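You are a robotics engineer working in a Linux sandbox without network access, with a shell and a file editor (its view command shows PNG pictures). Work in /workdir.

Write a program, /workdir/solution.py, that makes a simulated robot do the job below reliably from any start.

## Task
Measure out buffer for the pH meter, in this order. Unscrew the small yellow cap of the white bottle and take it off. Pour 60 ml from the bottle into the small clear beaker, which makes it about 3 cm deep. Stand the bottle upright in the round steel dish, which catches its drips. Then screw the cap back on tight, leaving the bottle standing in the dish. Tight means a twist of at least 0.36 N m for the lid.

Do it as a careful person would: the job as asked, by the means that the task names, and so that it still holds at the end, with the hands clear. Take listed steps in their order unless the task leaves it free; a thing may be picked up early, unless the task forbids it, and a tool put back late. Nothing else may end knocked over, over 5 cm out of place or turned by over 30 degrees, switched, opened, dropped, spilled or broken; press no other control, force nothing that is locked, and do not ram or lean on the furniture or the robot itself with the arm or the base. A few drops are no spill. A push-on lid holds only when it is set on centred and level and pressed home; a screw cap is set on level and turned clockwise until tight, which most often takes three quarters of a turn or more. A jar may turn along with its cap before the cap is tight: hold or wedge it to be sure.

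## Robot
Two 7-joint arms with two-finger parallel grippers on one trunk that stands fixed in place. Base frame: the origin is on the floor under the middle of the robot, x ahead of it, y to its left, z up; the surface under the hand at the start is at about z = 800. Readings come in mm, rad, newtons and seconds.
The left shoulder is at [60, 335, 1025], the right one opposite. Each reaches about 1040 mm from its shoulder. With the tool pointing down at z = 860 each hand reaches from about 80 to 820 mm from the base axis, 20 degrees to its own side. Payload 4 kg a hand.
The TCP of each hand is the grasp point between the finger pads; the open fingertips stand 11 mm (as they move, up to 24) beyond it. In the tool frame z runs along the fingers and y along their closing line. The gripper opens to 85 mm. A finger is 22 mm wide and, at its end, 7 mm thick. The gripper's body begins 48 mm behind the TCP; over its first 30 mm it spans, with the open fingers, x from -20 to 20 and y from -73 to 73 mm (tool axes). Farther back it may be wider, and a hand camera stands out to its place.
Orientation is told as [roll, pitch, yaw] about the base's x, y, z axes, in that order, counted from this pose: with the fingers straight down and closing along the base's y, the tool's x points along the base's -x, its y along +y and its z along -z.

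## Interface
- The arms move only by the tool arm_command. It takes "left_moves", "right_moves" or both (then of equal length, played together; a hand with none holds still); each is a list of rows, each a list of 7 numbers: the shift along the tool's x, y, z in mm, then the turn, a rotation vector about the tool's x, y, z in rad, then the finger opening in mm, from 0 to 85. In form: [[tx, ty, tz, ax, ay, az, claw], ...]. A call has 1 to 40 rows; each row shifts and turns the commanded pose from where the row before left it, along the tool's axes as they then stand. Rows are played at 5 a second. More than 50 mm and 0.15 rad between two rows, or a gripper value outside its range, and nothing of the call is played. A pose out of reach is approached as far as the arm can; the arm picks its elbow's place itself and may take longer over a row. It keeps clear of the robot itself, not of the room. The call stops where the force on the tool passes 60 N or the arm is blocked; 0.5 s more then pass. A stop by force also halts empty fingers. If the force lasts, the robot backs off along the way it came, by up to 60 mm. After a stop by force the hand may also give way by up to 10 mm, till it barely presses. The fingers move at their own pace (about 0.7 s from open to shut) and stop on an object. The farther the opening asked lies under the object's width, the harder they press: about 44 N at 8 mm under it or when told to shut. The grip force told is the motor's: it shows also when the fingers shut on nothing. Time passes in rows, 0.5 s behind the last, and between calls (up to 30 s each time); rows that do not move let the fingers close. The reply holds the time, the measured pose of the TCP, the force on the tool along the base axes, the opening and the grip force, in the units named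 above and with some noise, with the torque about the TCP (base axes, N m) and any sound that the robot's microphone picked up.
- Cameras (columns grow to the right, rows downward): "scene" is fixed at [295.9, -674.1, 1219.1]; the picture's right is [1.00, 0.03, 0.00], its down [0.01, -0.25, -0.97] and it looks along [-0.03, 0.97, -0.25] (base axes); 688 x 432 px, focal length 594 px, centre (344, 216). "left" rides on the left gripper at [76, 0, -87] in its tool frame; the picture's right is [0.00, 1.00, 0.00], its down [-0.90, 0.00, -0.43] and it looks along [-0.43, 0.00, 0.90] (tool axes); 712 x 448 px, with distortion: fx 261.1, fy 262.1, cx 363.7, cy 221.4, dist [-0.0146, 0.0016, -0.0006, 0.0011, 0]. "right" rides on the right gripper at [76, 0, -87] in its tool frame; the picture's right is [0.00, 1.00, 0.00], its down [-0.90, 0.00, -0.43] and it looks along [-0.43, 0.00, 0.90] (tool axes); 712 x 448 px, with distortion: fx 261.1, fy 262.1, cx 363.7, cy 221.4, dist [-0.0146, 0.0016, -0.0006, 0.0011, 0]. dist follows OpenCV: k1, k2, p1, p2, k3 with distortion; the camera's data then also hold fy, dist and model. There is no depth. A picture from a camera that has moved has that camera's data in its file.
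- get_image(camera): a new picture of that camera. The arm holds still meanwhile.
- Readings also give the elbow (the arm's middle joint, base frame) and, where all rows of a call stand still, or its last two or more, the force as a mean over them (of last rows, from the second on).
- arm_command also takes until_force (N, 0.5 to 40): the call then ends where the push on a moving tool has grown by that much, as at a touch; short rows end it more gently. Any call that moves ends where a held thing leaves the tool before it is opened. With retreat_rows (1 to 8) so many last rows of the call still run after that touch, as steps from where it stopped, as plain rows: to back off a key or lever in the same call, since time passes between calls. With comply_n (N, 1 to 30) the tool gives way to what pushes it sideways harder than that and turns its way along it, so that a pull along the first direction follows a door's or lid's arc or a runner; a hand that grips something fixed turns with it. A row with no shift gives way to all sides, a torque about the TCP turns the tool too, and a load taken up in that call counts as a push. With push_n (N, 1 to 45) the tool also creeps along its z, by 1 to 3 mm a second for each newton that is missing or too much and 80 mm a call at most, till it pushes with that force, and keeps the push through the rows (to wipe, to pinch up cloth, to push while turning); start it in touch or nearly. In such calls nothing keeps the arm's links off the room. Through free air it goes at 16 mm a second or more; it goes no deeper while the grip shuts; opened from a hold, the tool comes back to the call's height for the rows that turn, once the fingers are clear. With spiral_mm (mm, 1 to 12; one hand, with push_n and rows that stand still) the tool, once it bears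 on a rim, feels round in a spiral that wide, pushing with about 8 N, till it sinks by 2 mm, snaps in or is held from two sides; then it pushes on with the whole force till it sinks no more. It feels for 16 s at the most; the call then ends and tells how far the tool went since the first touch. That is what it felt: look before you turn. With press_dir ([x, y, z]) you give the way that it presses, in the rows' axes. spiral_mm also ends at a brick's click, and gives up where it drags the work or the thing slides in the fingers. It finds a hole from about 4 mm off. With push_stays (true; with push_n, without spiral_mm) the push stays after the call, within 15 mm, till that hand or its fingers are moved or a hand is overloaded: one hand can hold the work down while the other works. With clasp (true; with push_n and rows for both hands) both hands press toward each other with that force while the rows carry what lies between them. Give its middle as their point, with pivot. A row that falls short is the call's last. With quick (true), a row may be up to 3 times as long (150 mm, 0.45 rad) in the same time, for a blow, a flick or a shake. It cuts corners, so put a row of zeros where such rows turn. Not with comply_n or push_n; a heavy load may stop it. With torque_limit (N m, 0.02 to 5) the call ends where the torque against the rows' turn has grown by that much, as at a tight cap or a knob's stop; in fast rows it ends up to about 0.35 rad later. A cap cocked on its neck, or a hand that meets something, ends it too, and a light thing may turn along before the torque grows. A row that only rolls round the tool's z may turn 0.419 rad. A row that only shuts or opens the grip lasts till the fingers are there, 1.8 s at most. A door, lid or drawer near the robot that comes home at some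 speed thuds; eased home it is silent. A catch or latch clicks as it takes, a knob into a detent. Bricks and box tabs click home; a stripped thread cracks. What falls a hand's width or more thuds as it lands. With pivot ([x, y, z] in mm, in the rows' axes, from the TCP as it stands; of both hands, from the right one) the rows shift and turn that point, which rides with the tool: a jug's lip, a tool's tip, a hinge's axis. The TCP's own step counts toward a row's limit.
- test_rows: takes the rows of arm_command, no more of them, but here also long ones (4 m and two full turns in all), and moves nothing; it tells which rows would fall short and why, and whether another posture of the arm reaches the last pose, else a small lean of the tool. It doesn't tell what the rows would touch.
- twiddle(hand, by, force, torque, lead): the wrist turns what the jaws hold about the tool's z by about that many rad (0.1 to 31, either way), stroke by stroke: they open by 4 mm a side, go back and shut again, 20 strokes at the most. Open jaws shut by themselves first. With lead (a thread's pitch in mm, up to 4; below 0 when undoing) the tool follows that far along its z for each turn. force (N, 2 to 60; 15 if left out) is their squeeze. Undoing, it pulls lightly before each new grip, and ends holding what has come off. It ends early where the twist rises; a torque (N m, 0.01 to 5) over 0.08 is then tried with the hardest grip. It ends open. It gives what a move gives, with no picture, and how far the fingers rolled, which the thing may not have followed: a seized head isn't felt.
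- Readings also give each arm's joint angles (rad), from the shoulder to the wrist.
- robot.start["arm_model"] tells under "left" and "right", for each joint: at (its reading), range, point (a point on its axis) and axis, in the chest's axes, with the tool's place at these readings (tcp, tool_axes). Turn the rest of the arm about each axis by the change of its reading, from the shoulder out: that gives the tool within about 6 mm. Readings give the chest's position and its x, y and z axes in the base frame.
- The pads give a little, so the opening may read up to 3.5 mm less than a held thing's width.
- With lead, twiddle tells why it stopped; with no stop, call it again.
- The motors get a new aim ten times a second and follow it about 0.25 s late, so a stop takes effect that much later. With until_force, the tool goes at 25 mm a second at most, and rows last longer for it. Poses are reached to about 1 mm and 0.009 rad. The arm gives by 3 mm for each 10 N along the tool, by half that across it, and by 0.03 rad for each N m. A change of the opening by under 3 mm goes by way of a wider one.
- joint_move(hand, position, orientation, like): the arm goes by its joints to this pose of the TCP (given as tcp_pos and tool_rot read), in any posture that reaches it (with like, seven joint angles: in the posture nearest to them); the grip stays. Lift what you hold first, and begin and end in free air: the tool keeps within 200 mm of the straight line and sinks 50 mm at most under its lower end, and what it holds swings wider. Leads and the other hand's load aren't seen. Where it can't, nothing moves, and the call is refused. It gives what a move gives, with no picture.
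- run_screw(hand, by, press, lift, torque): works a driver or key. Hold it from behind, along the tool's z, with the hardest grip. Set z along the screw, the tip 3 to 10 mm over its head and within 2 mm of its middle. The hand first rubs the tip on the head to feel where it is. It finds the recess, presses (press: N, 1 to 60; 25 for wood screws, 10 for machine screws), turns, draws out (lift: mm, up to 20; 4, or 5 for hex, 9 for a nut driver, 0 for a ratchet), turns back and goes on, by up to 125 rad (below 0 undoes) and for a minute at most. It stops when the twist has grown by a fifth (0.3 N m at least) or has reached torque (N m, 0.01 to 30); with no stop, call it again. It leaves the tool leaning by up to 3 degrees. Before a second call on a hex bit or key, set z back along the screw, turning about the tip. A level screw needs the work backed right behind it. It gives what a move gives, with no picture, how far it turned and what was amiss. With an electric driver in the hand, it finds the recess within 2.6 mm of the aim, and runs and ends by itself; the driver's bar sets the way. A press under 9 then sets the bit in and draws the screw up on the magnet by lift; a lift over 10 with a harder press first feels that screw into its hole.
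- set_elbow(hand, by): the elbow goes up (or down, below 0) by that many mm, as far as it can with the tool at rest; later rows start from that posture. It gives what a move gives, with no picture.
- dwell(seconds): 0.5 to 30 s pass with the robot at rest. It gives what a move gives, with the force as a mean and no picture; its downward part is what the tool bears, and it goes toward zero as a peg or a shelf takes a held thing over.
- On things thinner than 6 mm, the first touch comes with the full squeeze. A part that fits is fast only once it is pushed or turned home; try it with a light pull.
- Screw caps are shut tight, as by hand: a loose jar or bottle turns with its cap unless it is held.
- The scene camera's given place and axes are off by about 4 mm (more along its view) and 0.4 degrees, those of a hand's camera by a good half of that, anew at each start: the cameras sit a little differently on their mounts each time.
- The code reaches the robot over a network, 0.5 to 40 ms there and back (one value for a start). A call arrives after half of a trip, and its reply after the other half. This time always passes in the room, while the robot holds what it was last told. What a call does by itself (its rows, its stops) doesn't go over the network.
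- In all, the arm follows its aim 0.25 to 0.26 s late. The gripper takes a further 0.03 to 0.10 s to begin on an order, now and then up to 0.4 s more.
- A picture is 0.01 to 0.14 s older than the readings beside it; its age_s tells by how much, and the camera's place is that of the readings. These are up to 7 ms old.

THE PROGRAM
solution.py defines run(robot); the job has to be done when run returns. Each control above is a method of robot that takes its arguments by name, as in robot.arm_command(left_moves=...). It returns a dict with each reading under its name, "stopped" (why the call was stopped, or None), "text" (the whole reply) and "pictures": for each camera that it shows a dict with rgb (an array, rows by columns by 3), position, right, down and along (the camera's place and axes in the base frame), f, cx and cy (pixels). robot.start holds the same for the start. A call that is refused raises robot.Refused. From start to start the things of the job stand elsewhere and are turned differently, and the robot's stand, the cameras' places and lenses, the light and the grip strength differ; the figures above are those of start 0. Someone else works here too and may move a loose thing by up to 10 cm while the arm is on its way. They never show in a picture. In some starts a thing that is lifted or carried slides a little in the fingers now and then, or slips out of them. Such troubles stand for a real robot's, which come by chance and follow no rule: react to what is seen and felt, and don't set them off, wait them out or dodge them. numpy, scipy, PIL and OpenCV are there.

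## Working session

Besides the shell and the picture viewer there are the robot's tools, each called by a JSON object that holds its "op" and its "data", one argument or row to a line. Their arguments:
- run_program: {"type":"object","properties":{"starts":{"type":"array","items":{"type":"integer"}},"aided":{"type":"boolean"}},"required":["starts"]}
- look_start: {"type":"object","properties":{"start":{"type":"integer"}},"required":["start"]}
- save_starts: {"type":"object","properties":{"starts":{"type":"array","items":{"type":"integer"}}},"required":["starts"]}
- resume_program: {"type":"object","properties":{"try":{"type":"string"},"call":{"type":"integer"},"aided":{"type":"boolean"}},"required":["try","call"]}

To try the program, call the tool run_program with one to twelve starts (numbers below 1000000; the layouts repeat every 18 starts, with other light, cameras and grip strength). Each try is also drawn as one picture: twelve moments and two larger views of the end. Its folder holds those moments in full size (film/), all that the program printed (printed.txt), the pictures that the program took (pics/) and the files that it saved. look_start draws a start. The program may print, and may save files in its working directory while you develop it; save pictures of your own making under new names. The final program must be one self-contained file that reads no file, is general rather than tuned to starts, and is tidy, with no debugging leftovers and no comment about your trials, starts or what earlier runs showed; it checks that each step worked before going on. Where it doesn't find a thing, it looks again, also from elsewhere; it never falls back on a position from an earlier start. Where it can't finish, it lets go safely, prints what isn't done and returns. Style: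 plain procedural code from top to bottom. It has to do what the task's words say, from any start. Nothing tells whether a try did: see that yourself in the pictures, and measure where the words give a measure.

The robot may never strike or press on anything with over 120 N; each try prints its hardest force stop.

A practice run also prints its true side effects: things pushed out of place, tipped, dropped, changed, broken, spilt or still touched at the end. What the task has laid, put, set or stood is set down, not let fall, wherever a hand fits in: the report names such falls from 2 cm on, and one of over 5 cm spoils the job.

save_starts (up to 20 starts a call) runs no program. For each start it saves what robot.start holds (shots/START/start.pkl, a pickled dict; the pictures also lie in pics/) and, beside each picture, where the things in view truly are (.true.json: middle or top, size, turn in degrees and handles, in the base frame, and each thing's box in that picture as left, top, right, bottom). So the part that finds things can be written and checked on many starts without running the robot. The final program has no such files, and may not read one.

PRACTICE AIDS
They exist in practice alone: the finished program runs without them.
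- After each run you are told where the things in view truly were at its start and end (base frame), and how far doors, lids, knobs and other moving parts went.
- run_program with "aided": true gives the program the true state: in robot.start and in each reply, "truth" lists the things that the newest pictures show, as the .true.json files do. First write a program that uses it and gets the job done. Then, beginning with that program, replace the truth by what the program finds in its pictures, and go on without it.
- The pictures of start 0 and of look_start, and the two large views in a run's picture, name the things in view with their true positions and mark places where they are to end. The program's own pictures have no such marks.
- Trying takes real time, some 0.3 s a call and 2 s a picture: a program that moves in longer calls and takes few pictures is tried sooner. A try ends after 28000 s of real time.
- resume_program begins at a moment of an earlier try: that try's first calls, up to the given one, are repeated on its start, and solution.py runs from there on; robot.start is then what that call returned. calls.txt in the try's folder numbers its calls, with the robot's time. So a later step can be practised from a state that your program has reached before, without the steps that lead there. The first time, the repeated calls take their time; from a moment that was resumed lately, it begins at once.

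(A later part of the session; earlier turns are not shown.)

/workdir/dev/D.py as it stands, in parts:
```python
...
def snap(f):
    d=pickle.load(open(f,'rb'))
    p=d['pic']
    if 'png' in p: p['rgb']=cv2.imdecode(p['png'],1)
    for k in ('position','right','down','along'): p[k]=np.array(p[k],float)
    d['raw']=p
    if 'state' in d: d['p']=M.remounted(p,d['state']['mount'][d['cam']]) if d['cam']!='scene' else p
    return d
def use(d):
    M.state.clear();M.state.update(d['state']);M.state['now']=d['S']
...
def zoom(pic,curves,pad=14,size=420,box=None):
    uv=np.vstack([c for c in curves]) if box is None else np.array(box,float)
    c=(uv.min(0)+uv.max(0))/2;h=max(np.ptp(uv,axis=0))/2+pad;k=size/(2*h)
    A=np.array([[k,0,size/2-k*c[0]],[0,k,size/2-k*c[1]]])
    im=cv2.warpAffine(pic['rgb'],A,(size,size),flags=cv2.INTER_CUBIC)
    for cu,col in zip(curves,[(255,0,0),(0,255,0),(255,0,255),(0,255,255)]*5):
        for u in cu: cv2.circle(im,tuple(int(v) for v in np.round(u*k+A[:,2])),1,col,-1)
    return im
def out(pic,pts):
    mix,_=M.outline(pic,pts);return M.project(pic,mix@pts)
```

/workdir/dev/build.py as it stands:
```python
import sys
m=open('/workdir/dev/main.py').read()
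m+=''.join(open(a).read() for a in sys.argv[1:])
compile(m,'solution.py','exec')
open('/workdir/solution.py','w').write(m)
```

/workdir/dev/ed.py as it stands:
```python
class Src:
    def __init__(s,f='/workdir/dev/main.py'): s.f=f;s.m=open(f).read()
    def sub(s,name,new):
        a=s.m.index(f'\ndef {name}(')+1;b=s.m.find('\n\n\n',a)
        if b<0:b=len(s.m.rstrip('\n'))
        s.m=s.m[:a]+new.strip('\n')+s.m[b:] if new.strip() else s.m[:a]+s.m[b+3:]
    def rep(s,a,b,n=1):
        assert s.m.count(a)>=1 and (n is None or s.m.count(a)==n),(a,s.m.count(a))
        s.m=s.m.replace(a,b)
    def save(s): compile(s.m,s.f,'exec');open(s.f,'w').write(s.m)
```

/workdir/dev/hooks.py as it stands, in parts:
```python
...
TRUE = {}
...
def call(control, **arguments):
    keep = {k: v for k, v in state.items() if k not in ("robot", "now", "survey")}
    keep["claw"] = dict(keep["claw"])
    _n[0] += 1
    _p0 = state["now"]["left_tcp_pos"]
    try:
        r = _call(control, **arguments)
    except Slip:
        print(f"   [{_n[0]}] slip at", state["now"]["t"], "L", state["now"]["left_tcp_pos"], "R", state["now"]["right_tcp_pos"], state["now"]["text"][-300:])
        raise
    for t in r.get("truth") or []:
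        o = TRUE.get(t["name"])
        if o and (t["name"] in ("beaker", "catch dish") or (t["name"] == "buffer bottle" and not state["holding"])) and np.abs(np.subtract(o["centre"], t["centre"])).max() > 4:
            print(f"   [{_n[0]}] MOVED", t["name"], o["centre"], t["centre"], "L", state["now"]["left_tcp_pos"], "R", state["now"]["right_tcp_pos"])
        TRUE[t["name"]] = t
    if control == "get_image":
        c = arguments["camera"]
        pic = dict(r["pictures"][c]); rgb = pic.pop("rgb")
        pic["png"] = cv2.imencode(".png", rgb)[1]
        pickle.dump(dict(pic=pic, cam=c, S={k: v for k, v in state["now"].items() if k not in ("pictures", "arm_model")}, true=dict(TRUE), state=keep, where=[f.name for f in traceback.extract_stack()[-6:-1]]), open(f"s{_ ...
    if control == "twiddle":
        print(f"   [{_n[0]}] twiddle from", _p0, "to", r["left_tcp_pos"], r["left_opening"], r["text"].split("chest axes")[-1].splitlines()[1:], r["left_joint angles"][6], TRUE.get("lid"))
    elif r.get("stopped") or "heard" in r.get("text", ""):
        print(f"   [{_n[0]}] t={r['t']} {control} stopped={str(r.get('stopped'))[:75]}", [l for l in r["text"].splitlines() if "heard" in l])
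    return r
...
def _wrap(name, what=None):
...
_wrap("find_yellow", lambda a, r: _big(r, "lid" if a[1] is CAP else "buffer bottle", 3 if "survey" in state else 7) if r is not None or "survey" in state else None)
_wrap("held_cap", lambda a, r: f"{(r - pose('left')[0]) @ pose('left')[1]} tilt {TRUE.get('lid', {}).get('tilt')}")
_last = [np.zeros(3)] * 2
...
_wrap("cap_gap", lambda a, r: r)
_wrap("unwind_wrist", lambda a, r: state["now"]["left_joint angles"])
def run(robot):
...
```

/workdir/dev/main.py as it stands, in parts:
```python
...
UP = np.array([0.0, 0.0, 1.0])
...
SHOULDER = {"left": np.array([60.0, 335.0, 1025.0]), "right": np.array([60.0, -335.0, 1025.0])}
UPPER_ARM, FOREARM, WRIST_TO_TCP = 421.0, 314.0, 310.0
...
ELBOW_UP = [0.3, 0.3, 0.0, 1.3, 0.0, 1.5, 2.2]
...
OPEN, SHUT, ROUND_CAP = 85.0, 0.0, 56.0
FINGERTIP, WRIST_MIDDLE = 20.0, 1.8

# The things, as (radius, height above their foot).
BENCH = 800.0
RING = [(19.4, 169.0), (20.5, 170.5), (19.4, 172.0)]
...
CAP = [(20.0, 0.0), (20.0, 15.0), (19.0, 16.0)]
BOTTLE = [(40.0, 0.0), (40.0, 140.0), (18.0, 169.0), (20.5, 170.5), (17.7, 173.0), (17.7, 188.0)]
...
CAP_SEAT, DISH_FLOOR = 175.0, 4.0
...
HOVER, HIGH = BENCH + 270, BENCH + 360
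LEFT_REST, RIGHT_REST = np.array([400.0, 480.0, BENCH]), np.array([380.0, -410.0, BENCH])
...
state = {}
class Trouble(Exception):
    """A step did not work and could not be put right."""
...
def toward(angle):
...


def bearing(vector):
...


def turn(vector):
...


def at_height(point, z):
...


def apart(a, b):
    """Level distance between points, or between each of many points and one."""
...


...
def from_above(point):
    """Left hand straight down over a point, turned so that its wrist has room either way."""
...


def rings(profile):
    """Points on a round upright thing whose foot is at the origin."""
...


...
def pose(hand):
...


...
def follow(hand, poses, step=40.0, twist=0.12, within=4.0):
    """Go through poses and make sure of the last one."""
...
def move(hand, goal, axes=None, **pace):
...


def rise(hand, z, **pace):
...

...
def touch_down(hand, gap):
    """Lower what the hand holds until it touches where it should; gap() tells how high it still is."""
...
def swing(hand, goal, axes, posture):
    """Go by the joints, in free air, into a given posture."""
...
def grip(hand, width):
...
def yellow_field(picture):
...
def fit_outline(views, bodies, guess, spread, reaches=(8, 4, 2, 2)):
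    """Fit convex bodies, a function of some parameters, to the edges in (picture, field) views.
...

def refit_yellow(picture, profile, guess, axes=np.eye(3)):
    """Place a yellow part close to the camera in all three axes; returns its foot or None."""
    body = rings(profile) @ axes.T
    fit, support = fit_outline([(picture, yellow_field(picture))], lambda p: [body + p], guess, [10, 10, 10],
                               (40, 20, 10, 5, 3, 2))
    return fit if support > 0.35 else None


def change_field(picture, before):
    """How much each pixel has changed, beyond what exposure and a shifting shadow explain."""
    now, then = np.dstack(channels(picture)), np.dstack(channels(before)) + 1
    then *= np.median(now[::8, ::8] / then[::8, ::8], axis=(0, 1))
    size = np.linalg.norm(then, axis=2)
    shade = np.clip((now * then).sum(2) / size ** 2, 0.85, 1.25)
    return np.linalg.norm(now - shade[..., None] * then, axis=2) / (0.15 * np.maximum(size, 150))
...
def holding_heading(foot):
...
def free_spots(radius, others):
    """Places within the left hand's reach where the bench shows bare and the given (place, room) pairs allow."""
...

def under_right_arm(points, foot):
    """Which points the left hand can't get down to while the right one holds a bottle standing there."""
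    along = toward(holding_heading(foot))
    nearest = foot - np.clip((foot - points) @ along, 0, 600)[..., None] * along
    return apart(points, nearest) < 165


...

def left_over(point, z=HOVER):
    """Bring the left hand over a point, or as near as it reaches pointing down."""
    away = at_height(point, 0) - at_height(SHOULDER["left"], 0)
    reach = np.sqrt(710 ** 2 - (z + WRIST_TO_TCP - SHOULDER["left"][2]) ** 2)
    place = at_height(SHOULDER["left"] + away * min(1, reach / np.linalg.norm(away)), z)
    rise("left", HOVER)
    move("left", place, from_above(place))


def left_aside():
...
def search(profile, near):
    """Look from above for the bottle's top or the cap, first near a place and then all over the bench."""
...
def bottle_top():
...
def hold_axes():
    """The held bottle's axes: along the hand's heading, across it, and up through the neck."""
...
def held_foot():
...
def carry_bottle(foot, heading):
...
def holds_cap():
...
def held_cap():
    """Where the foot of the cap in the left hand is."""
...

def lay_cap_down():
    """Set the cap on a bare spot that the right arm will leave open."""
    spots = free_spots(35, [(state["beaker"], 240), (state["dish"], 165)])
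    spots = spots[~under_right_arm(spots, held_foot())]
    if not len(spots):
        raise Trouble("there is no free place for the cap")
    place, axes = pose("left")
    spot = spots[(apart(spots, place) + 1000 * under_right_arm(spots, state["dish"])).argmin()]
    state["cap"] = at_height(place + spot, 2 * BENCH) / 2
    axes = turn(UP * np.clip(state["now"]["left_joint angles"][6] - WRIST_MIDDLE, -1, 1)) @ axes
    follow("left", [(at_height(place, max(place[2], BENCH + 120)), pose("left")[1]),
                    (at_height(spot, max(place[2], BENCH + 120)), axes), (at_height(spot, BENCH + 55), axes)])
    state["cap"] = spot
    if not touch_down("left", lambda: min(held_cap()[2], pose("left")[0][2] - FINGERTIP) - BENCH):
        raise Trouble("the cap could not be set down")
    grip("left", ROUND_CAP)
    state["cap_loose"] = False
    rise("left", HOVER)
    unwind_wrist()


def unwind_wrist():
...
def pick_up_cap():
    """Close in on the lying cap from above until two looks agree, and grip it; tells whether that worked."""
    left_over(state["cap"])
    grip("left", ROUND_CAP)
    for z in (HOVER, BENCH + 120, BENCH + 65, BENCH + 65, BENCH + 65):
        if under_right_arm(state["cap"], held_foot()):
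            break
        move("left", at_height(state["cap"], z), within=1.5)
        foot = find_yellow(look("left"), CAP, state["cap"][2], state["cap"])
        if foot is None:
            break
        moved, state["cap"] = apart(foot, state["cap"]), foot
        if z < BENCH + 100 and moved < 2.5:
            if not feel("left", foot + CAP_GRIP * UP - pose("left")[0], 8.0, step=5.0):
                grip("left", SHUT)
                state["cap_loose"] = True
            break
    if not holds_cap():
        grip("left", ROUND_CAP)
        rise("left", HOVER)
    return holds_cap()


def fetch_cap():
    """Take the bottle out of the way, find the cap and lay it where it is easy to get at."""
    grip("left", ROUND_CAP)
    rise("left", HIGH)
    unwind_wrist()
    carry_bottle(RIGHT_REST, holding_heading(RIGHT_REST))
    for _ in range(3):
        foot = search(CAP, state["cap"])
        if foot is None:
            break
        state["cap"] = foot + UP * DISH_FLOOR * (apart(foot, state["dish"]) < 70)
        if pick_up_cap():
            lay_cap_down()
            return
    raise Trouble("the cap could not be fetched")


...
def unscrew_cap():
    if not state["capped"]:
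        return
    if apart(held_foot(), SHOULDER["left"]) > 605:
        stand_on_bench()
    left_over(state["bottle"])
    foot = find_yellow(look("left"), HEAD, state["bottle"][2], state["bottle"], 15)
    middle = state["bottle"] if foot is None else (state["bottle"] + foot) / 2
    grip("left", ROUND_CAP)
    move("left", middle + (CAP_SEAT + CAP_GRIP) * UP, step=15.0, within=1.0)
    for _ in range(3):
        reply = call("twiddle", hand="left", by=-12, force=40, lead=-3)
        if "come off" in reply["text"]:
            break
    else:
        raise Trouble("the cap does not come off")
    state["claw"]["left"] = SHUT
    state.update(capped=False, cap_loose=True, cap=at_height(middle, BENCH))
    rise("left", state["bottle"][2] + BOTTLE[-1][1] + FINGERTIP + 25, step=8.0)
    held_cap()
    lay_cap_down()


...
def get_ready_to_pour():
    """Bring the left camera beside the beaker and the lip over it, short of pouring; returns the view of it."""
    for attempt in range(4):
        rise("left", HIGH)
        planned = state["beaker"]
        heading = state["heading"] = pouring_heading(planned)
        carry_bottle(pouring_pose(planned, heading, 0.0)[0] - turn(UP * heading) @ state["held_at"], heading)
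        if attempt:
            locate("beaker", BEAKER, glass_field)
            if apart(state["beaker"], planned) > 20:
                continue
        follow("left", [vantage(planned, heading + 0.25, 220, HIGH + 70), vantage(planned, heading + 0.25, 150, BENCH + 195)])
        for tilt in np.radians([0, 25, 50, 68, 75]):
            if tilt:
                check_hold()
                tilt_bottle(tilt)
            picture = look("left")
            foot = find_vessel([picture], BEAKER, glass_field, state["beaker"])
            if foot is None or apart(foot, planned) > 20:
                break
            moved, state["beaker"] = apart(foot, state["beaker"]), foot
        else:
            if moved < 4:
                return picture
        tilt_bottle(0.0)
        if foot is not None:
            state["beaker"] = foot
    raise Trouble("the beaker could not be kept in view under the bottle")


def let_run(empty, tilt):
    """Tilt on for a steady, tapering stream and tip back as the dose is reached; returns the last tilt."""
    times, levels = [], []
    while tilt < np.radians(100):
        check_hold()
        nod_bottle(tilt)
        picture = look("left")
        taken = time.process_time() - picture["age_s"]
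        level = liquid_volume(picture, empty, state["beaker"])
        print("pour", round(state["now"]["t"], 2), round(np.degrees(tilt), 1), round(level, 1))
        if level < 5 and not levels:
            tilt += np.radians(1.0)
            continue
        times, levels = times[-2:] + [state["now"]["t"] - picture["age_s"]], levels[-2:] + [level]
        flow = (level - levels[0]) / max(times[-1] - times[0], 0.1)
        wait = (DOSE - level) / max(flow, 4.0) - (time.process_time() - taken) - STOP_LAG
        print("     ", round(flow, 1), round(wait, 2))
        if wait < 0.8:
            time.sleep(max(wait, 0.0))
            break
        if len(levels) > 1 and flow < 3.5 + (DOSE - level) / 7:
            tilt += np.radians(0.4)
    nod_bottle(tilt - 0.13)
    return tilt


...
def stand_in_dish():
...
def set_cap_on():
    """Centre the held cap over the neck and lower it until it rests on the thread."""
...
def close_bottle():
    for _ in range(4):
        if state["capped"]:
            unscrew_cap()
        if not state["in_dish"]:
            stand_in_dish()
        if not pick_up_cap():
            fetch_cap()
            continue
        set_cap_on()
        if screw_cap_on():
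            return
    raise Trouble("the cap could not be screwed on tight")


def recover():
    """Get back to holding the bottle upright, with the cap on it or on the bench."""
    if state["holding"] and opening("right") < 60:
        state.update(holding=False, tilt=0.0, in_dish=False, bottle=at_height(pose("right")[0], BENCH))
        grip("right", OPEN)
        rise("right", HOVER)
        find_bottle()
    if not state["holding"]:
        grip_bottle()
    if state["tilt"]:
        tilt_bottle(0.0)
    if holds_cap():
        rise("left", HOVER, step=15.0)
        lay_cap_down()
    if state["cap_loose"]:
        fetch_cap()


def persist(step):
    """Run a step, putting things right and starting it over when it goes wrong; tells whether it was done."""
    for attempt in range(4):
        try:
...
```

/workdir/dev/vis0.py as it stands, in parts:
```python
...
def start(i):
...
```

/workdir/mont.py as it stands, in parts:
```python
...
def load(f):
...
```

View /workdir/runs/010_start0/film.png

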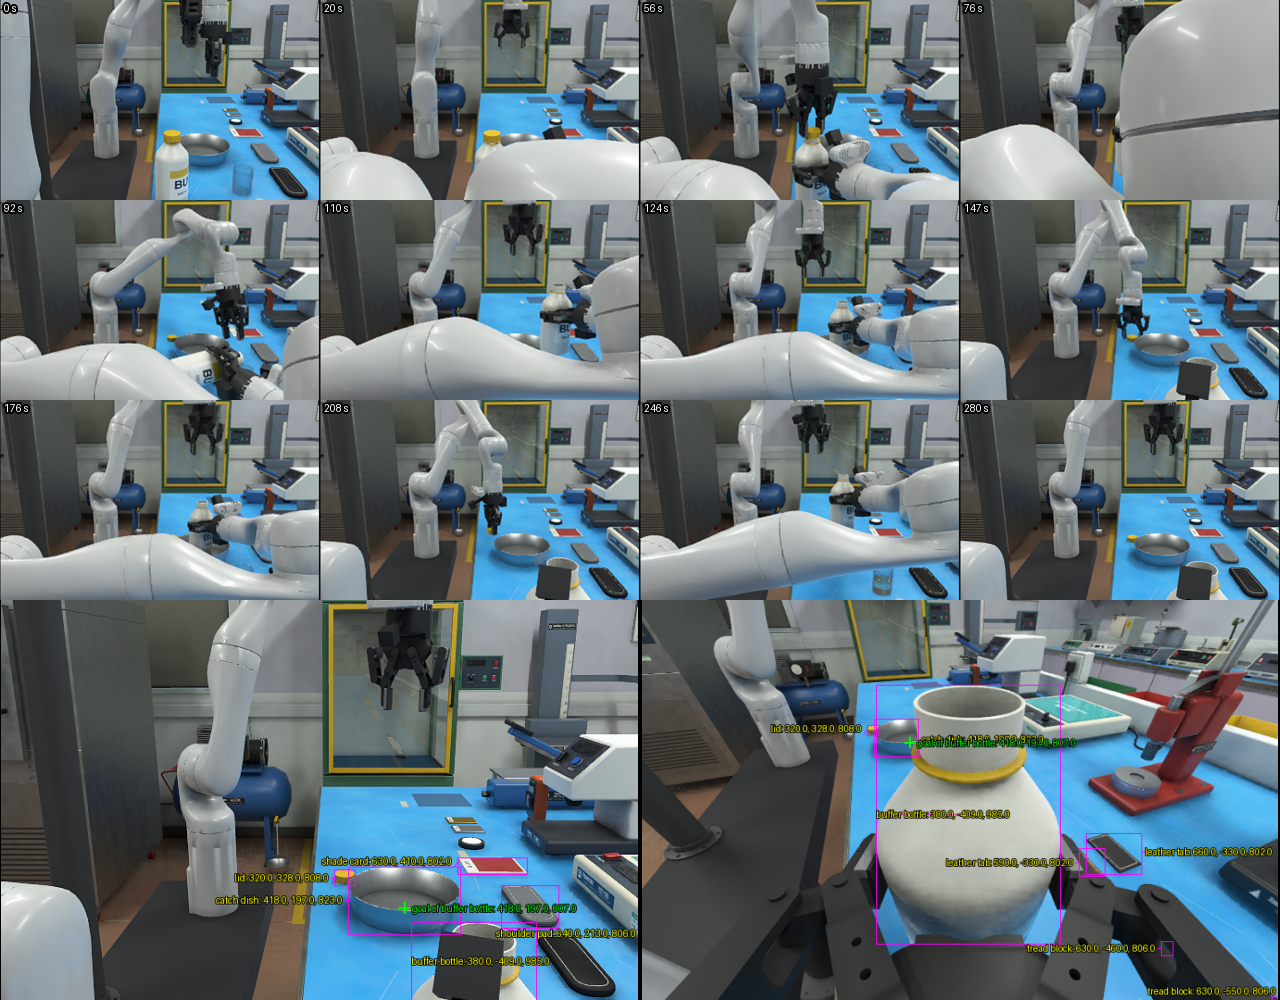

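```bash
cd /workdir/dev && cat > t12.py <<'E'
from D import *
from main import *
ims=[]
def tr(f,prof,guess,axes=np.eye(3)):
    d=snap(f);use(d)
    g=guess();ax=axes() if callable(axes) else axes
    body = rings(prof) @ ax.T
    fit, s = fit_outline([(d['p'], yellow_field(d['p']))], lambda p: [body + p], g, [10, 10, 10],(40, 20, 10, 5, 3, 2))
    print(f,fit-g,s)
    ims.append(zoom(d['p'],[out(d['p'],body+g),out(d['p'],body+fit)],pad=50))
R='../runs/010_start0/'
print(sorted(glob.glob(R+'s0[23]*.pkl')),sorted(glob.glob(R+'s2[56]*.pkl')))
tr(R+'s034_left.pkl',CAP,lambda:pose('left')[0]-19*UP)
tr(R+'s037_left.pkl',CAP,lambda:pose('left')[0]-19*UP)
tr(sorted(glob.glob(R+'s26*right.pkl'))[0],RING,held_foot,hold_axes)
cv2.imwrite('../pics/m.png',np.hstack(ims[:4])[...,::-1])
s=pickle.load(open('../shots/0/start.pkl','rb'))
print([j['range'] for j in s['arm_model']['left']['joints']] if 'joints' in s['arm_model']['left'] else s['arm_model']['left'])
for R in ('010_start0','010_start1'):
  for f in sorted(glob.glob(f'../runs/{R}/s*_left.pkl')):
    d=pickle.load(open(f,'rb'));S=d['S']
    if 'let_run' in d['where']: continue
    print(f[-13:],d['where'][-3:-1],S['left_tcp_pos'],S['left_tool_rot'][2],S['left_joint angles'],S['right_tcp_pos'],S['right_elbow'])
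    if int(f[-12:-9])>150:break
E
python3 t12.py
```

```text
['../runs/010_start0/s020_right.pkl', '../runs/010_start0/s023_right.pkl', '../runs/010_start0/s025_right.pkl', '../runs/010_start0/s027_left.pkl', '../runs/010_start0/s034_left.pkl', '../runs/010_start0/s037_left.pkl', '../runs/010_start0/s039_left.pkl'] ['../runs/010_start0/s250_left.pkl', '../runs/010_start0/s252_left.pkl', '../runs/010_start0/s259_right.pkl', '../runs/010_start0/s260_right.pkl', '../runs/010_start0/s262_right.pkl', '../runs/010_start0/s263_right.pkl', '../runs/010_start0/s265_right.pkl', '../runs/010_start0/s266_right.pkl', '../runs/010_start0/s268_right.pkl', '../runs/010_start0/s269_right.pkl']
../runs/010_start0/s034_left.pkl [-8.16 21.   17.34] 0.17708333333333334
../runs/010_start0/s037_left.pkl [ 0.    0.92 -3.63] 0.8333333333333334
../runs/010_start0/s260_right.pkl [ -9.81 -29.13  15.56] 0.19791666666666666
{'at': [-0.00663, 0.30351, -0.63321, 1.38841, 0.1782, 1.50674, 2.52567], 'range': [[-3.05433, 3.05433], [-2.19911, 2.19911], [-3.05433, 3.05433], [0.03491, 2.53073], [-3.05433, 3.05433], [-2.04204, 2.04204], [-3.05433, 3.05433]], 'point': [[60.0, 330.0, -128.4], [60.0, 335.4, 0.0], [122.8, 342.2, 200.8], [182.1, 337.4, 402.7], [348.3, 212.1, 390.5], [434.5, 150.9, 383.7], [434.4, 150.7, 216.3]], 'axis': [[0.0, 0.0, -1.0], [-0.0066, 1.0, 0.0], [0.2988, 0.002, 0.9543], [0.5593, 0.8099, -0.1768], [0.8146, -0.5765, -0.0638], [0.5777, 0.8163, 0.0001], [0.0002, 0.0, -1.0]], 'slides': [False, False, False, False, False, False, False], 'tcp': [434.4, 150.7, 74.2], 'tool_axes': [[-1.0, 0.0, -0.0002], [0.0, 1.0, 0.0], [0.0002, 0.0, -1.0]]}
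s004_left.pkl ['persist', 'g'] [429.8, 300.8, 1149.7] 0.501 [0.021, 0.136, -0.066, 1.381, 0.009, 1.623, 2.553] [430.4, -299.7, 1149.7] [118.9, -336.5, 1442.9]
s008_left.pkl ['persist', 'g'] [359.4, 169.7, 1130.3] 0.515 [0.251, 0.236, -0.202, 1.353, -0.059, 1.784, 2.182] [361.0, -170.9, 1129.5] [156.4, -311.1, 1435.1]
s027_left.pkl ['g', 'unscrew_cap'] [312.3, -83.7, 1070.9] 0.274 [0.735, 0.461, -0.48, 1.232, 0.204, 1.492, 1.681] [311.0, -82.3, 910.4] [368.3, -600.8, 1110.4]
s034_left.pkl ['g', 'held_cap'] [310.2, -82.0, 1033.5] -0.937 [1.403, 0.456, 0.607, 1.375, -0.258, 1.382, -3.004] [311.0, -82.5, 910.4] [368.3, -600.8, 1110.4]
s037_left.pkl ['g', 'held_cap'] [320.0, 330.5, 856.1] -1.937 [0.712, 0.302, 0.904, 2.386, -0.436, 0.614, -0.67] [311.0, -82.5, 910.4] [369.3, -603.4, 1111.3]
s039_left.pkl ['g', 'held_cap'] [318.6, 330.6, 829.0] -1.937 [0.6, 0.379, 0.791, 2.424, -0.578, 0.52, -0.536] [311.0, -82.5, 910.4] [369.3, -603.4, 1111.3]
s041_left.pkl ['g', 'held_cap'] [319.5, 330.6, 824.6] -1.937 [0.581, 0.393, 0.768, 2.428, -0.604, 0.506, -0.513] [311.0, -82.5, 910.4] [369.3, -603.4, 1111.3]
s050_left.pkl ['pour', 'get_ready_to_pour'] [504.3, 124.8, 911.3] 0.511 [2.63, -1.03, 1.578, 1.824, 1.103, 1.18, 1.34] [400.1, -50.2, 1003.5] [342.4, -607.9, 1172.5]
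s053_left.pkl ['pour', 'get_ready_to_pour'] [504.3, 124.7, 911.3] 0.511 [2.63, -1.03, 1.578, 1.822, 1.103, 1.18, 1.34] [397.9, -52.6, 944.2] [372.7, -581.1, 1152.4]
s056_left.pkl ['pour', 'get_ready_to_pour'] [504.3, 124.7, 911.3] 0.511 [2.63, -1.03, 1.578, 1.822, 1.103, 1.18, 1.34] [402.0, -49.8, 922.4] [399.0, -549.8, 1143.6]
s059_left.pkl ['pour', 'get_ready_to_pour'] [504.3, 124.6, 911.4] 0.511 [2.63, -1.03, 1.578, 1.822, 1.103, 1.18, 1.34] [416.6, -48.1, 892.8] [420.6, -524.7, 1118.5]
s062_left.pkl ['pour', 'get_ready_to_pour'] [504.3, 124.7, 911.3] 0.511 [2.63, -1.03, 1.578, 1.822, 1.103, 1.18, 1.34] [416.0, -47.1, 889.8] [421.6, -519.9, 1115.0]
s101_left.pkl ['g', 'pour'] [504.3, 124.7, 911.3] 0.511 [2.63, -1.03, 1.578, 1.822, 1.103, 1.18, 1.34] [416.2, -47.0, 888.4] [423.3, -519.6, 1115.2]
s108_left.pkl ['stand_in_dish', 'locate'] [417.5, 256.2, 1160.1] 1.087 [2.327, -0.585, 1.337, 1.389, 0.59, 1.847, 1.203] [490.0, 40.2, 1003.2] [436.4, -474.5, 1151.1]
s111_left.pkl ['g', 'stand_in_dish'] [417.5, 256.2, 1160.0] 1.087 [2.328, -0.585, 1.337, 1.389, 0.59, 1.847, 1.203] [418.3, 196.8, 1005.2] [460.4, -368.2, 1146.7]
s132_left.pkl ['fetch_cap', 'search'] [319.7, 328.8, 1160.3] 1.283 [1.681, -0.51, 0.949, 1.63, 0.419, 1.808, 1.164] [379.8, -407.5, 1007.4] [-16.0, -714.0, 1184.6]
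s136_left.pkl ['g', 'pick_up_cap'] [320.7, 329.6, 1070.4] 1.28 [1.698, -0.569, 1.03, 1.908, 0.48, 1.557, 1.107] [379.8, -407.5, 1007.4] [-16.0, -714.0, 1184.6]
s139_left.pkl ['g', 'pick_up_cap'] [320.7, 330.9, 919.3] 1.279 [1.899, -0.606, 1.426, 2.281, 0.7, 1.075, 0.979] [379.8, -407.5, 1007.4] [-16.0, -714.0, 1184.6]
s141_left.pkl ['g', 'pick_up_cap'] [319.8, 331.4, 865.5] 1.279 [2.056, -0.644, 1.663, 2.381, 0.867, 0.908, 0.864] [379.8, -407.5, 1007.4] [-16.0, -714.0, 1184.6]
s145_left.pkl ['g', 'held_cap'] [320.9, 329.8, 855.5] 0.274 [2.105, -0.937, 1.466, 2.4, 1.059, 1.176, 1.571] [379.7, -407.4, 1007.5] [-16.0, -714.0, 1184.6]
s147_left.pkl ['g', 'held_cap'] [321.6, 330.5, 828.5] 0.276 [2.15, -0.981, 1.562, 2.435, 1.166, 1.134, 1.508] [379.8, -407.5, 1007.5] [-16.0, -714.0, 1184.6]
s149_left.pkl ['g', 'held_cap'] [321.9, 329.6, 823.4] 0.276 [2.162, -0.99, 1.58, 2.44, 1.187, 1.127, 1.492] [379.8, -407.5, 1007.4] [-16.0, -714.0, 1184.6]
s158_left.pkl ['stand_in_dish', 'locate'] [418.4, 254.9, 1160.0] 1.08 [2.271, -0.401, 1.564, 1.391, 0.408, 1.733, 1.428] [489.8, 43.8, 1006.9] [436.8, -474.8, 1143.0]
s004_left.pkl ['persist', 'g'] [430.5, 300.3, 1150.0] 0.499 [-0.047, 0.143, -0.152, 1.372, 0.024, 1.627, 2.539] [430.3, -300.2, 1150.2] [116.6, -334.0, 1441.8]
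s008_left.pkl ['persist', 'g'] [358.4, 168.1, 1130.3] 0.515 [0.246, 0.236, -0.208, 1.354, -0.066, 1.782, 2.178] [358.1, -169.9, 1129.4] [151.5, -308.3, 1435.6]
s031_left.pkl ['g', 'unscrew_cap'] [481.7, 199.6, 1071.6] 0.998 [0.239, 0.321, -0.087, 1.388, 0.03, 1.438, 1.819] [483.9, 203.0, 910.3] [474.7, -367.6, 1093.9]
s038_left.pkl ['g', 'held_cap'] [483.8, 202.4, 1032.6] 0.209 [1.122, 0.714, 1.553, 1.524, -0.712, 1.592, -2.946] [484.0, 203.0, 910.2] [473.7, -367.5, 1091.3]
s040_left.pkl ['g', 'held_cap'] [321.0, -109.5, 854.4] -0.785 [1.662, 0.946, 1.187, 1.581, -0.909, 1.251, -2.67] [484.0, 203.0, 910.2] [473.7, -367.5, 1091.3]
s042_left.pkl ['g', 'held_cap'] [319.5, -110.2, 828.4] -0.787 [1.653, 0.979, 1.154, 1.606, -0.946, 1.204, -2.651] [484.0, 203.0, 910.2] [473.7, -367.5, 1091.3]
s044_left.pkl ['g', 'held_cap'] [319.9, -109.5, 822.8] -0.787 [1.649, 0.984, 1.145, 1.613, -0.951, 1.192, -2.644] [484.0, 203.0, 910.2] [473.7, -367.5, 1091.3]
s054_left.pkl ['pour', 'get_ready_to_pour'] [529.2, 164.3, 908.5] 0.517 [-0.403, 0.703, -1.005, 1.728, 0.578, 0.84, 1.854] [428.2, -10.4, 1007.0] [371.3, -563.5, 1190.3]
s057_left.pkl ['pour', 'get_ready_to_pour'] [529.1, 164.2, 909.0] 0.519 [-0.401, 0.7, -1.004, 1.73, 0.578, 0.838, 1.85] [424.6, -11.5, 945.3] [400.5, -535.7, 1164.8]
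s060_left.pkl ['pour', 'get_ready_to_pour'] [529.1, 164.2, 909.0] 0.519 [-0.401, 0.7, -1.004, 1.73, 0.578, 0.838, 1.852] [428.8, -8.5, 923.1] [420.3, -501.1, 1147.2]
s063_left.pkl ['pour', 'get_ready_to_pour'] [529.2, 164.4, 909.0] 0.519 [-0.401, 0.7, -1.004, 1.73, 0.578, 0.838, 1.852] [445.5, -9.2, 896.5] [440.9, -481.8, 1125.6]
s066_left.pkl ['pour', 'get_ready_to_pour'] [529.2, 164.3, 908.9] 0.519 [-0.401, 0.7, -1.004, 1.73, 0.578, 0.838, 1.852] [445.5, -6.0, 888.3] [445.7, -474.2, 1118.7]
s072_left.pkl ['get_ready_to_pour', 'locate'] [530.9, 70.2, 1159.6] 0.787 [0.237, 0.702, -0.878, 0.635, 0.562, 1.948, 1.602] [429.6, -16.3, 1005.8] [369.5, -562.4, 1189.4]
s074_left.pkl ['pour', 'get_ready_to_pour'] [534.6, 159.0, 913.6] 0.505 [-0.375, 0.695, -0.977, 1.696, 0.543, 0.855, 1.892] [429.5, -16.4, 1005.7] [369.5, -562.4, 1189.4]
s077_left.pkl ['pour', 'get_ready_to_pour'] [534.7, 159.1, 913.8] 0.505 [-0.375, 0.695, -0.977, 1.696, 0.543, 0.853, 1.892] [425.5, -13.6, 944.9] [397.8, -536.2, 1168.9]
s080_left.pkl ['pour', 'get_ready_to_pour'] [534.7, 159.1, 913.9] 0.505 [-0.375, 0.695, -0.977, 1.696, 0.543, 0.853, 1.892] [430.3, -9.0, 924.6] [420.6, -503.3, 1152.1]
s083_left.pkl ['pour', 'get_ready_to_pour'] [534.7, 159.2, 913.9] 0.505 [-0.375, 0.695, -0.977, 1.696, 0.543, 0.853, 1.892] [442.7, -7.7, 894.5] [439.9, -481.9, 1121.2]
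s086_left.pkl ['pour', 'get_ready_to_pour'] [534.7, 159.2, 913.8] 0.505 [-0.375, 0.695, -0.977, 1.696, 0.543, 0.853, 1.892] [443.5, -7.2, 889.6] [445.9, -470.2, 1116.5]
s125_left.pkl ['g', 'pour'] [534.7, 159.1, 913.8] 0.505 [-0.375, 0.695, -0.977, 1.696, 0.543, 0.853, 1.892] [443.4, -7.9, 889.6] [444.1, -471.8, 1117.8]
s134_left.pkl ['stand_in_dish', 'locate'] [390.1, 526.7, 1159.0] 1.826 [-1.147, 0.258, -0.831, 1.281, 0.185, 1.686, 1.67] [439.5, 305.1, 1003.3] [457.9, -276.7, 1156.8]
s137_left.pkl ['g', 'stand_in_dish'] [390.0, 526.5, 1159.2] 1.826 [-1.147, 0.258, -0.831, 1.283, 0.185, 1.686, 1.67] [389.6, 464.9, 1006.1] [407.4, -126.8, 1139.1]
s155_left.pkl ['g', 'pick_up_cap'] [319.3, -106.6, 1069.4] 0.267 [0.525, 0.684, -1.093, 1.131, 0.595, 1.635, 1.415] [391.8, 463.3, 914.3] [422.2, -120.8, 1069.6]
```

View /workdir/pics/m.png

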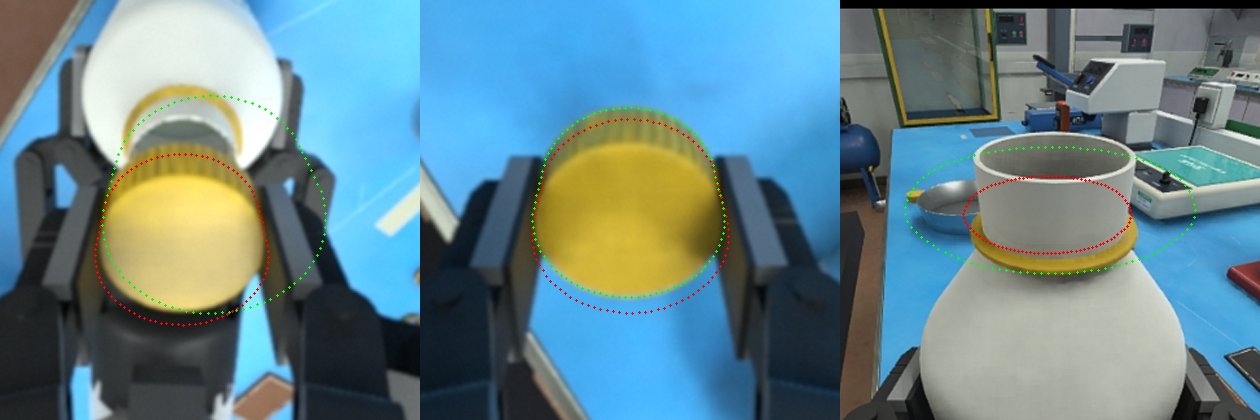

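```bash
cd /workdir/dev && python3 - <<'E'
from ed import Src
s=Src()
s.sub('refit_yellow','''
def refit_yellow(picture, profile, guess, axes=np.eye(3)):
    """Place a yellow part close to the camera in all three axes; returns its foot or None."""
    body, views = rings(profile) @ axes.T, [(picture, yellow_field(picture))]
    best, best_support = None, 0.35
    for lower, reach in ((0, 8), (0, 20), (0, 40), (5, 12), (10, 12), (-5, 12), (16, 12), (24, 12)):
        fit, support = fit_outline(views, lambda p: [body + p], guess - lower * axes[:, 2], [10, 10, 10],
                                   (reach, reach / 2, reach / 4 + 2, 3, 2))
        if support > best_support:
            best, best_support = fit, support
        if best_support > (0.5 if profile is RING else 0.75):
            break
    return best
''')
s.sub('under_right_arm','''
def room_beside_right_arm(points, foot):
    """How far points are, seen from above, from the right arm while it holds a bottle standing there."""
    shoulder = at_height(SHOULDER["right"], 0)
    wrist = at_height(foot - WRIST_TO_TCP * toward(holding_heading(foot)), 0)
    reach = np.linalg.norm(wrist - shoulder)
    spread = np.arccos(np.clip((UPPER_ARM ** 2 + reach ** 2 - FOREARM ** 2) / (2 * UPPER_ARM * reach), -1, 1))
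    elbow = shoulder + UPPER_ARM * toward(bearing(wrist - shoulder) - spread)
    arm = np.vstack([np.linspace(a, b, 20) for a, b in ((foot, wrist), (wrist, elbow), (elbow, shoulder))])
    return apart(np.asarray(points)[..., None, :], arm).min(-1)
''')
s.sub('lay_cap_down','''
def lay_cap_down():
    """Set the cap on a bare spot, best where the left hand can also get at it once the bottle is in the dish."""
    spots = free_spots(35, [(state["beaker"], 240), (state["dish"], 165)])
    spots = spots[room_beside_right_arm(spots, held_foot()) > ARMS_APART + 20]
    if not len(spots):
        raise Trouble("there is no free place for the cap")
    place, axes = pose("left")
    cramped = np.maximum(ARMS_APART + 50 - room_beside_right_arm(spots, state["dish"]), 0)
    cramped += np.maximum(330 - apart(spots, SHOULDER["left"]), 0) / 3
    spot = spots[(apart(spots, place) + 15 * cramped).argmin()]
    state["cap"] = at_height(place + spot, 2 * BENCH) / 2
    turned = turn(UP * np.clip(state["now"]["left_joint angles"][6], -1, 0)) @ axes
    over = max(place[2], BENCH + 120)
    follow("left", [(at_height(place, over), axes), (at_height(spot, over), turned), (at_height(spot, BENCH + 55), turned)])
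    state["cap"] = spot
    if not touch_down("left", lambda: min(held_cap()[2], pose("left")[0][2] - FINGERTIP) - BENCH):
        raise Trouble("the cap could not be set down")
    state["cap_loose"] = False
    free_left_hand()
''')
s.sub('unwind_wrist','''
def free_left_hand():
    """Open the left hand, lift it and unwind its arm."""
    grip("left", ROUND_CAP)
    rise("left", HOVER)
    place = left_reach(pose("left")[0], HIGH)
    move("left", place)
    swing("left", place, from_above(place), ELBOW_UP)
''')
s.sub('left_over','''
def left_reach(point, z):
    """The place at that height over a point, or as near as the left hand gets pointing down."""
    away = at_height(point, 0) - at_height(SHOULDER["left"], 0)
    reach = np.sqrt(710 ** 2 - (z + WRIST_TO_TCP - SHOULDER["left"][2]) ** 2)
    return at_height(SHOULDER["left"] + away * min(1, reach / np.linalg.norm(away)), z)


def left_over(point, z=HOVER):
    place = left_reach(point, z)
    rise("left", HOVER)
    move("left", place, from_above(place))
''')
s.rep('''        if under_right_arm(state["cap"], held_foot()):
            break
''','''        if room_beside_right_arm(state["cap"], held_foot()) < ARMS_APART:
            break
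''')
s.rep('''    left_over(state["cap"])
    grip("left", ROUND_CAP)
''','''    if room_beside_right_arm(state["cap"], held_foot()) < ARMS_APART:
        return False
    left_over(state["cap"])
    grip("left", ROUND_CAP)
''')
s.sub('fetch_cap','''
def fetch_cap():
    """Search for the cap and pick it up, if need be with the bottle taken out of the way."""
    free_left_hand()
    for attempt in range(4):
        if attempt == 1:
            left_aside()
            carry_bottle(RIGHT_REST, holding_heading(RIGHT_REST))
        foot = search(CAP, state["cap"])
        if foot is not None:
            state["cap"] = foot + UP * DISH_FLOOR * (apart(foot, state["dish"]) < 70)
            if pick_up_cap():
                return
    raise Trouble("the cap could not be fetched")
''')
s.rep('''        if not pick_up_cap():
            fetch_cap()
            continue
        set_cap_on()
''','''        if not (holds_cap() or pick_up_cap()):
            fetch_cap()
        if not state["in_dish"]:
            stand_in_dish()
        set_cap_on()
''')
s.rep('''    if holds_cap():
        rise("left", HOVER, step=15.0)
        lay_cap_down()
    if state["cap_loose"]:
        fetch_cap()
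''','''    if state["cap_loose"]:
        if not holds_cap():
            fetch_cap()
        rise("left", HOVER, step=15.0)
        if not state["poured"]:
            lay_cap_down()
''')
s.rep('"""Get back to holding the bottle upright, with the cap on it or on the bench."""','"""Get back to holding the bottle upright and knowing where the cap is."""')
s.rep('''    rise("left", state["bottle"][2] + BOTTLE[-1][1] + FINGERTIP + 25, step=8.0)
    held_cap()
''','''    rise("left", state["bottle"][2] + BOTTLE[-1][1] + FINGERTIP + 25, step=8.0)
''')
s.rep('''            if foot is None or apart(foot, planned) > 20:
                break
            moved, state["beaker"] = apart(foot, state["beaker"]), foot
        else:
            if moved < 4:
                return picture
''','''            half_hidden = tilt > np.radians(60)
            if foot is None or apart(foot, planned) > 20 or (half_hidden and apart(foot, state["beaker"]) > 8):
                break
            if not half_hidden:
                state["beaker"] = foot
        else:
            return picture
''')
s.rep('FINGERTIP, WRIST_MIDDLE = 20.0, 1.8\n','FINGERTIP, ARMS_APART = 20.0, 145.0\n')
s.save()
h=Src('/workdir/dev/hooks.py')
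h.rep('"unwind_wrist"','"free_left_hand"')
h.save()
E
cat > t13.py <<'E'
# refit_yellow on every saved close-up
from D import *
from main import *
import time
for R in sys.argv[1:]:
  out_=[]
  for f in sorted(glob.glob(f'../runs/{R}/s*_*.pkl')):
    d=snap(f);use(d)
    if 'check_hold' in d['where'][-2:]:
        prof,g,ax=bottle_top(),held_foot(),hold_axes()
    elif 'held_cap' in d['where'][-2:]:
        prof,g,ax=CAP,pose('left')[0]-19*UP,np.eye(3)
    else: continue
    t=time.time();fit=refit_yellow(d['p'],prof,g,ax);t=time.time()-t
    s=0 if fit is None else fit_outline([(d['p'], yellow_field(d['p']))], lambda p: [rings(prof)@ax.T + p], fit, [10, 10, 10],(2,))[1]
    out_.append(f"{f[-13:-4].strip('/s')[:3]}{'R' if prof is RING else 'C' if prof is CAP else 'H'} {s:.2f} {t*1000:.0f}ms {'None' if fit is None else np.linalg.norm(fit-g).round(1)}")
  print(R,' | '.join(out_))
E
python3 t13.py 010_start0 010_start1 010_start2
cat > t10.py <<'E'
from D import *
from main import *
for R in sys.argv[1:]:
    st=pickle.load(open(sorted(glob.glob(f'../runs/{R}/state*.pkl'))[0],'rb'));state.update(st)
    spots=free_spots(35,[(state["beaker"], 240), (state["dish"], 165)]);n=len(spots)
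    spots = spots[room_beside_right_arm(spots, state['bottle']) > ARMS_APART + 20]
    cramped = np.maximum(ARMS_APART + 50 - room_beside_right_arm(spots, state["dish"]), 0)
    cramped += np.maximum(330 - apart(spots, SHOULDER["left"]), 0) / 3
    k=(apart(spots, state['bottle']) + 15 * cramped).argmin()
    print(R,n,len(spots),state['bottle'],state['dish'],spots[k],cramped[k])
E
python3 t10.py 010_start0 010_start1 010_start2
```

```text
010_start0 025H 0.76 68ms 1.1 | 034C 0.75 177ms 3.2 | 037C 0.83 37ms 3.7 | 039C 0.83 36ms 3.8 | 041C 0.88 36ms 3.8 | 047R 0.57 36ms 1.2 | 051R 0.55 36ms 1.5 | 054R 0.61 35ms 1.6 | 057R 0.59 22ms 2.7 | 060R 0.60 34ms 2.5 | 063R 0.60 31ms 2.6 | 066R 0.58 34ms 2.4 | 069R 0.57 29ms 2.3 | 072R 0.57 33ms 2.8 | 075R 0.58 35ms 2.7 | 078R 0.59 37ms 2.5 | 081R 0.59 35ms 3.0 | 084R 0.59 36ms 2.3 | 087R 0.59 35ms 2.8 | 090R 0.58 38ms 2.5 | 093R 0.57 39ms 2.6 | 096R 0.57 35ms 2.3 | 105R 0.57 40ms 1.3 | 109R 0.57 38ms 1.0 | 112R 0.58 35ms 0.7 | 114R 0.58 38ms 1.3 | 116R 0.58 37ms 1.1 | 121R 0.56 37ms 0.7 | 129R 0.61 37ms 3.6 | 145C 0.80 38ms 2.8 | 147C 0.89 34ms 2.7 | 149C 0.90 31ms 2.7 | 155R 0.61 35ms 1.8 | 159R 0.61 22ms 1.0 | 162R 0.60 24ms 0.4 | 164R 0.61 22ms 0.8 | 166R 0.61 32ms 0.8 | 171R 0.57 29ms 1.7 | 179R 0.57 34ms 1.1 | 197C 0.83 37ms 2.4 | 199C 0.94 36ms 2.8 | 201C 0.92 35ms 2.6 | 208R 0.56 38ms 2.3 | 212R 0.62 38ms 4.2 | 215R 0.62 33ms 0.7 | 217R 0.61 30ms 0.9 | 219R 0.62 25ms 3.0 | 224R 0.59 33ms 0.9 | 232R 0.58 24ms 0.8 | 248C 0.85 24ms 3.6 | 250C 0.90 31ms 3.5 | 252C 0.91 38ms 3.4 | 259R 0.62 35ms 4.7 | 260R 0.62 37ms 4.7 | 262R 0.62 34ms 4.8 | 263R 0.62 39ms 4.9 | 265R 0.62 37ms 4.7 | 266R 0.62 37ms 4.7 | 268R 0.62 37ms 4.7 | 269R 0.62 37ms 4.7 | 270R 0.61 25ms 4.7 | 271R 0.62 28ms 4.7
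010_start1 029H 0.71 168ms 1.9 | 038C 0.76 35ms 1.8 | 040C 0.78 36ms 2.3 | 042C 0.89 36ms 1.9 | 044C 0.88 38ms 2.0 | 050R 0.58 35ms 1.7 | 055R 0.57 37ms 1.8 | 058R 0.57 36ms 1.3 | 061R 0.58 20ms 0.8 | 064R 0.60 26ms 0.4 | 069R 0.58 19ms 1.5 | 075R 0.56 22ms 1.9 | 078R 0.54 33ms 1.2 | 081R 0.57 35ms 0.8 | 084R 0.61 37ms 1.3 | 087R 0.61 38ms 1.4 | 090R 0.60 38ms 1.0 | 093R 0.59 36ms 0.4 | 096R 0.60 27ms 0.5 | 099R 0.59 31ms 0.5 | 102R 0.60 30ms 0.6 | 105R 0.60 16ms 0.6 | 108R 0.60 16ms 0.3 | 111R 0.60 24ms 0.9 | 114R 0.60 19ms 0.6 | 117R 0.59 18ms 0.5 | 120R 0.60 23ms 0.5 | 131R 0.56 25ms 1.8 | 135R 0.56 23ms 1.7 | 138R 0.58 22ms 1.3 | 140R 0.57 22ms 1.7 | 142R 0.57 38ms 1.8 | 148R 0.57 24ms 1.5
010_start2 027H 0.80 23ms 1.9 | 029H 0.79 27ms 0.5 | 031H 0.78 31ms 0.6 | 033H 0.77 60ms 0.7 | 035H 0.75 37ms 0.7 | 040H 0.79 39ms 1.0 | 049C 0.75 179ms 3.6 | 051C 0.86 36ms 3.8 | 053C 0.91 38ms 3.5 | 055C 0.92 37ms 3.6 | 081R 0.59 30ms 1.3 | 083R 0.59 24ms 1.0 | 087R 0.58 22ms 1.0 | 090R 0.55 26ms 0.9 | 093R 0.59 33ms 0.8 | 096R 0.60 39ms 0.3 | 099R 0.58 35ms 4.2 | 102R 0.61 37ms 1.2 | 105R 0.60 37ms 1.4 | 108R 0.61 36ms 1.2 | 111R 0.60 22ms 1.2 | 114R 0.60 22ms 1.2 | 117R 0.60 19ms 1.0 | 120R 0.61 17ms 1.4 | 123R 0.60 17ms 1.5 | 126R 0.60 17ms 1.4 | 129R 0.58 15ms 1.1 | 132R 0.61 16ms 1.5 | 135R 0.61 15ms 1.2 | 144R 0.60 16ms 0.8 | 148R 0.61 16ms 0.9 | 151R 0.52 35ms 8.3 | 153R 0.52 18ms 0.8 | 155R 0.52 33ms 0.6 | 160R 0.58 25ms 2.1 | 172R 0.59 37ms 0.2 | 174C 0.83 35ms 1.9
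010_start0 763 762 [311.2  -81.74 801.38] [417.75 195.57 800.  ] [390. 390. 800.] 0.0
010_start1 459 282 [483.59 201.63 799.49] [389.64 466.58 800.  ] [500. 630. 800.] 0.0
010_start2 1073 1068 [ 340.33 -262.85  800.75] [364.83  52.15 800.  ] [510. 190. 800.] 0.0
```

```bash
cd /workdir && python3 - <<'E'
import sys;sys.path.insert(0,'dev')
from ed import Src
h=Src('/workdir/dev/hooks.py')
h.rep('''_wrap("held_cap", lambda a, r: f"{(r - pose('left')[0]) @ pose('left')[1]} tilt {TRUE.get('lid', {}).get('tilt')}")''',
'''_wrap("held_cap", lambda a, r: f"{(r - pose('left')[0]) @ pose('left')[1]} tilt {TRUE.get('lid', {}).get('tilt')}" if np.linalg.norm((r - pose('left')[0]) @ pose('left')[1] - [0, 0, 22]) > 2.5 else None)''')
h.rep('''    elif r.get("stopped") or "heard" in r.get("text", ""):''','''    elif (r.get("stopped") and "changed by as much" not in r["stopped"]) or "heard" in r.get("text", ""):''')
h.rep(''', r["left_joint angles"][6], TRUE.get("lid"))''',')')
h.rep('''"L", state["now"]["left_tcp_pos"], "R", state["now"]["right_tcp_pos"], state["now"]["text"][-300:])''','''"L", state["now"]["left_tcp_pos"], "R", state["now"]["right_tcp_pos"], state["now"]["text"].split("chest axes")[-1].splitlines()[1:])''')
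h.save()
s=Src()
s.rep('''        print("pour", round(state["now"]["t"], 2), round(np.degrees(tilt), 1), round(level, 1))
''','''        print(f"{np.degrees(tilt):.1f}:{level:.0f}", end=" ")
''')
s.rep('''        print("     ", round(flow, 1), round(wait, 2))
''','')
s.save()
E
python3 dev/build.py dev/hooks.py
```

```text
(no output)
```

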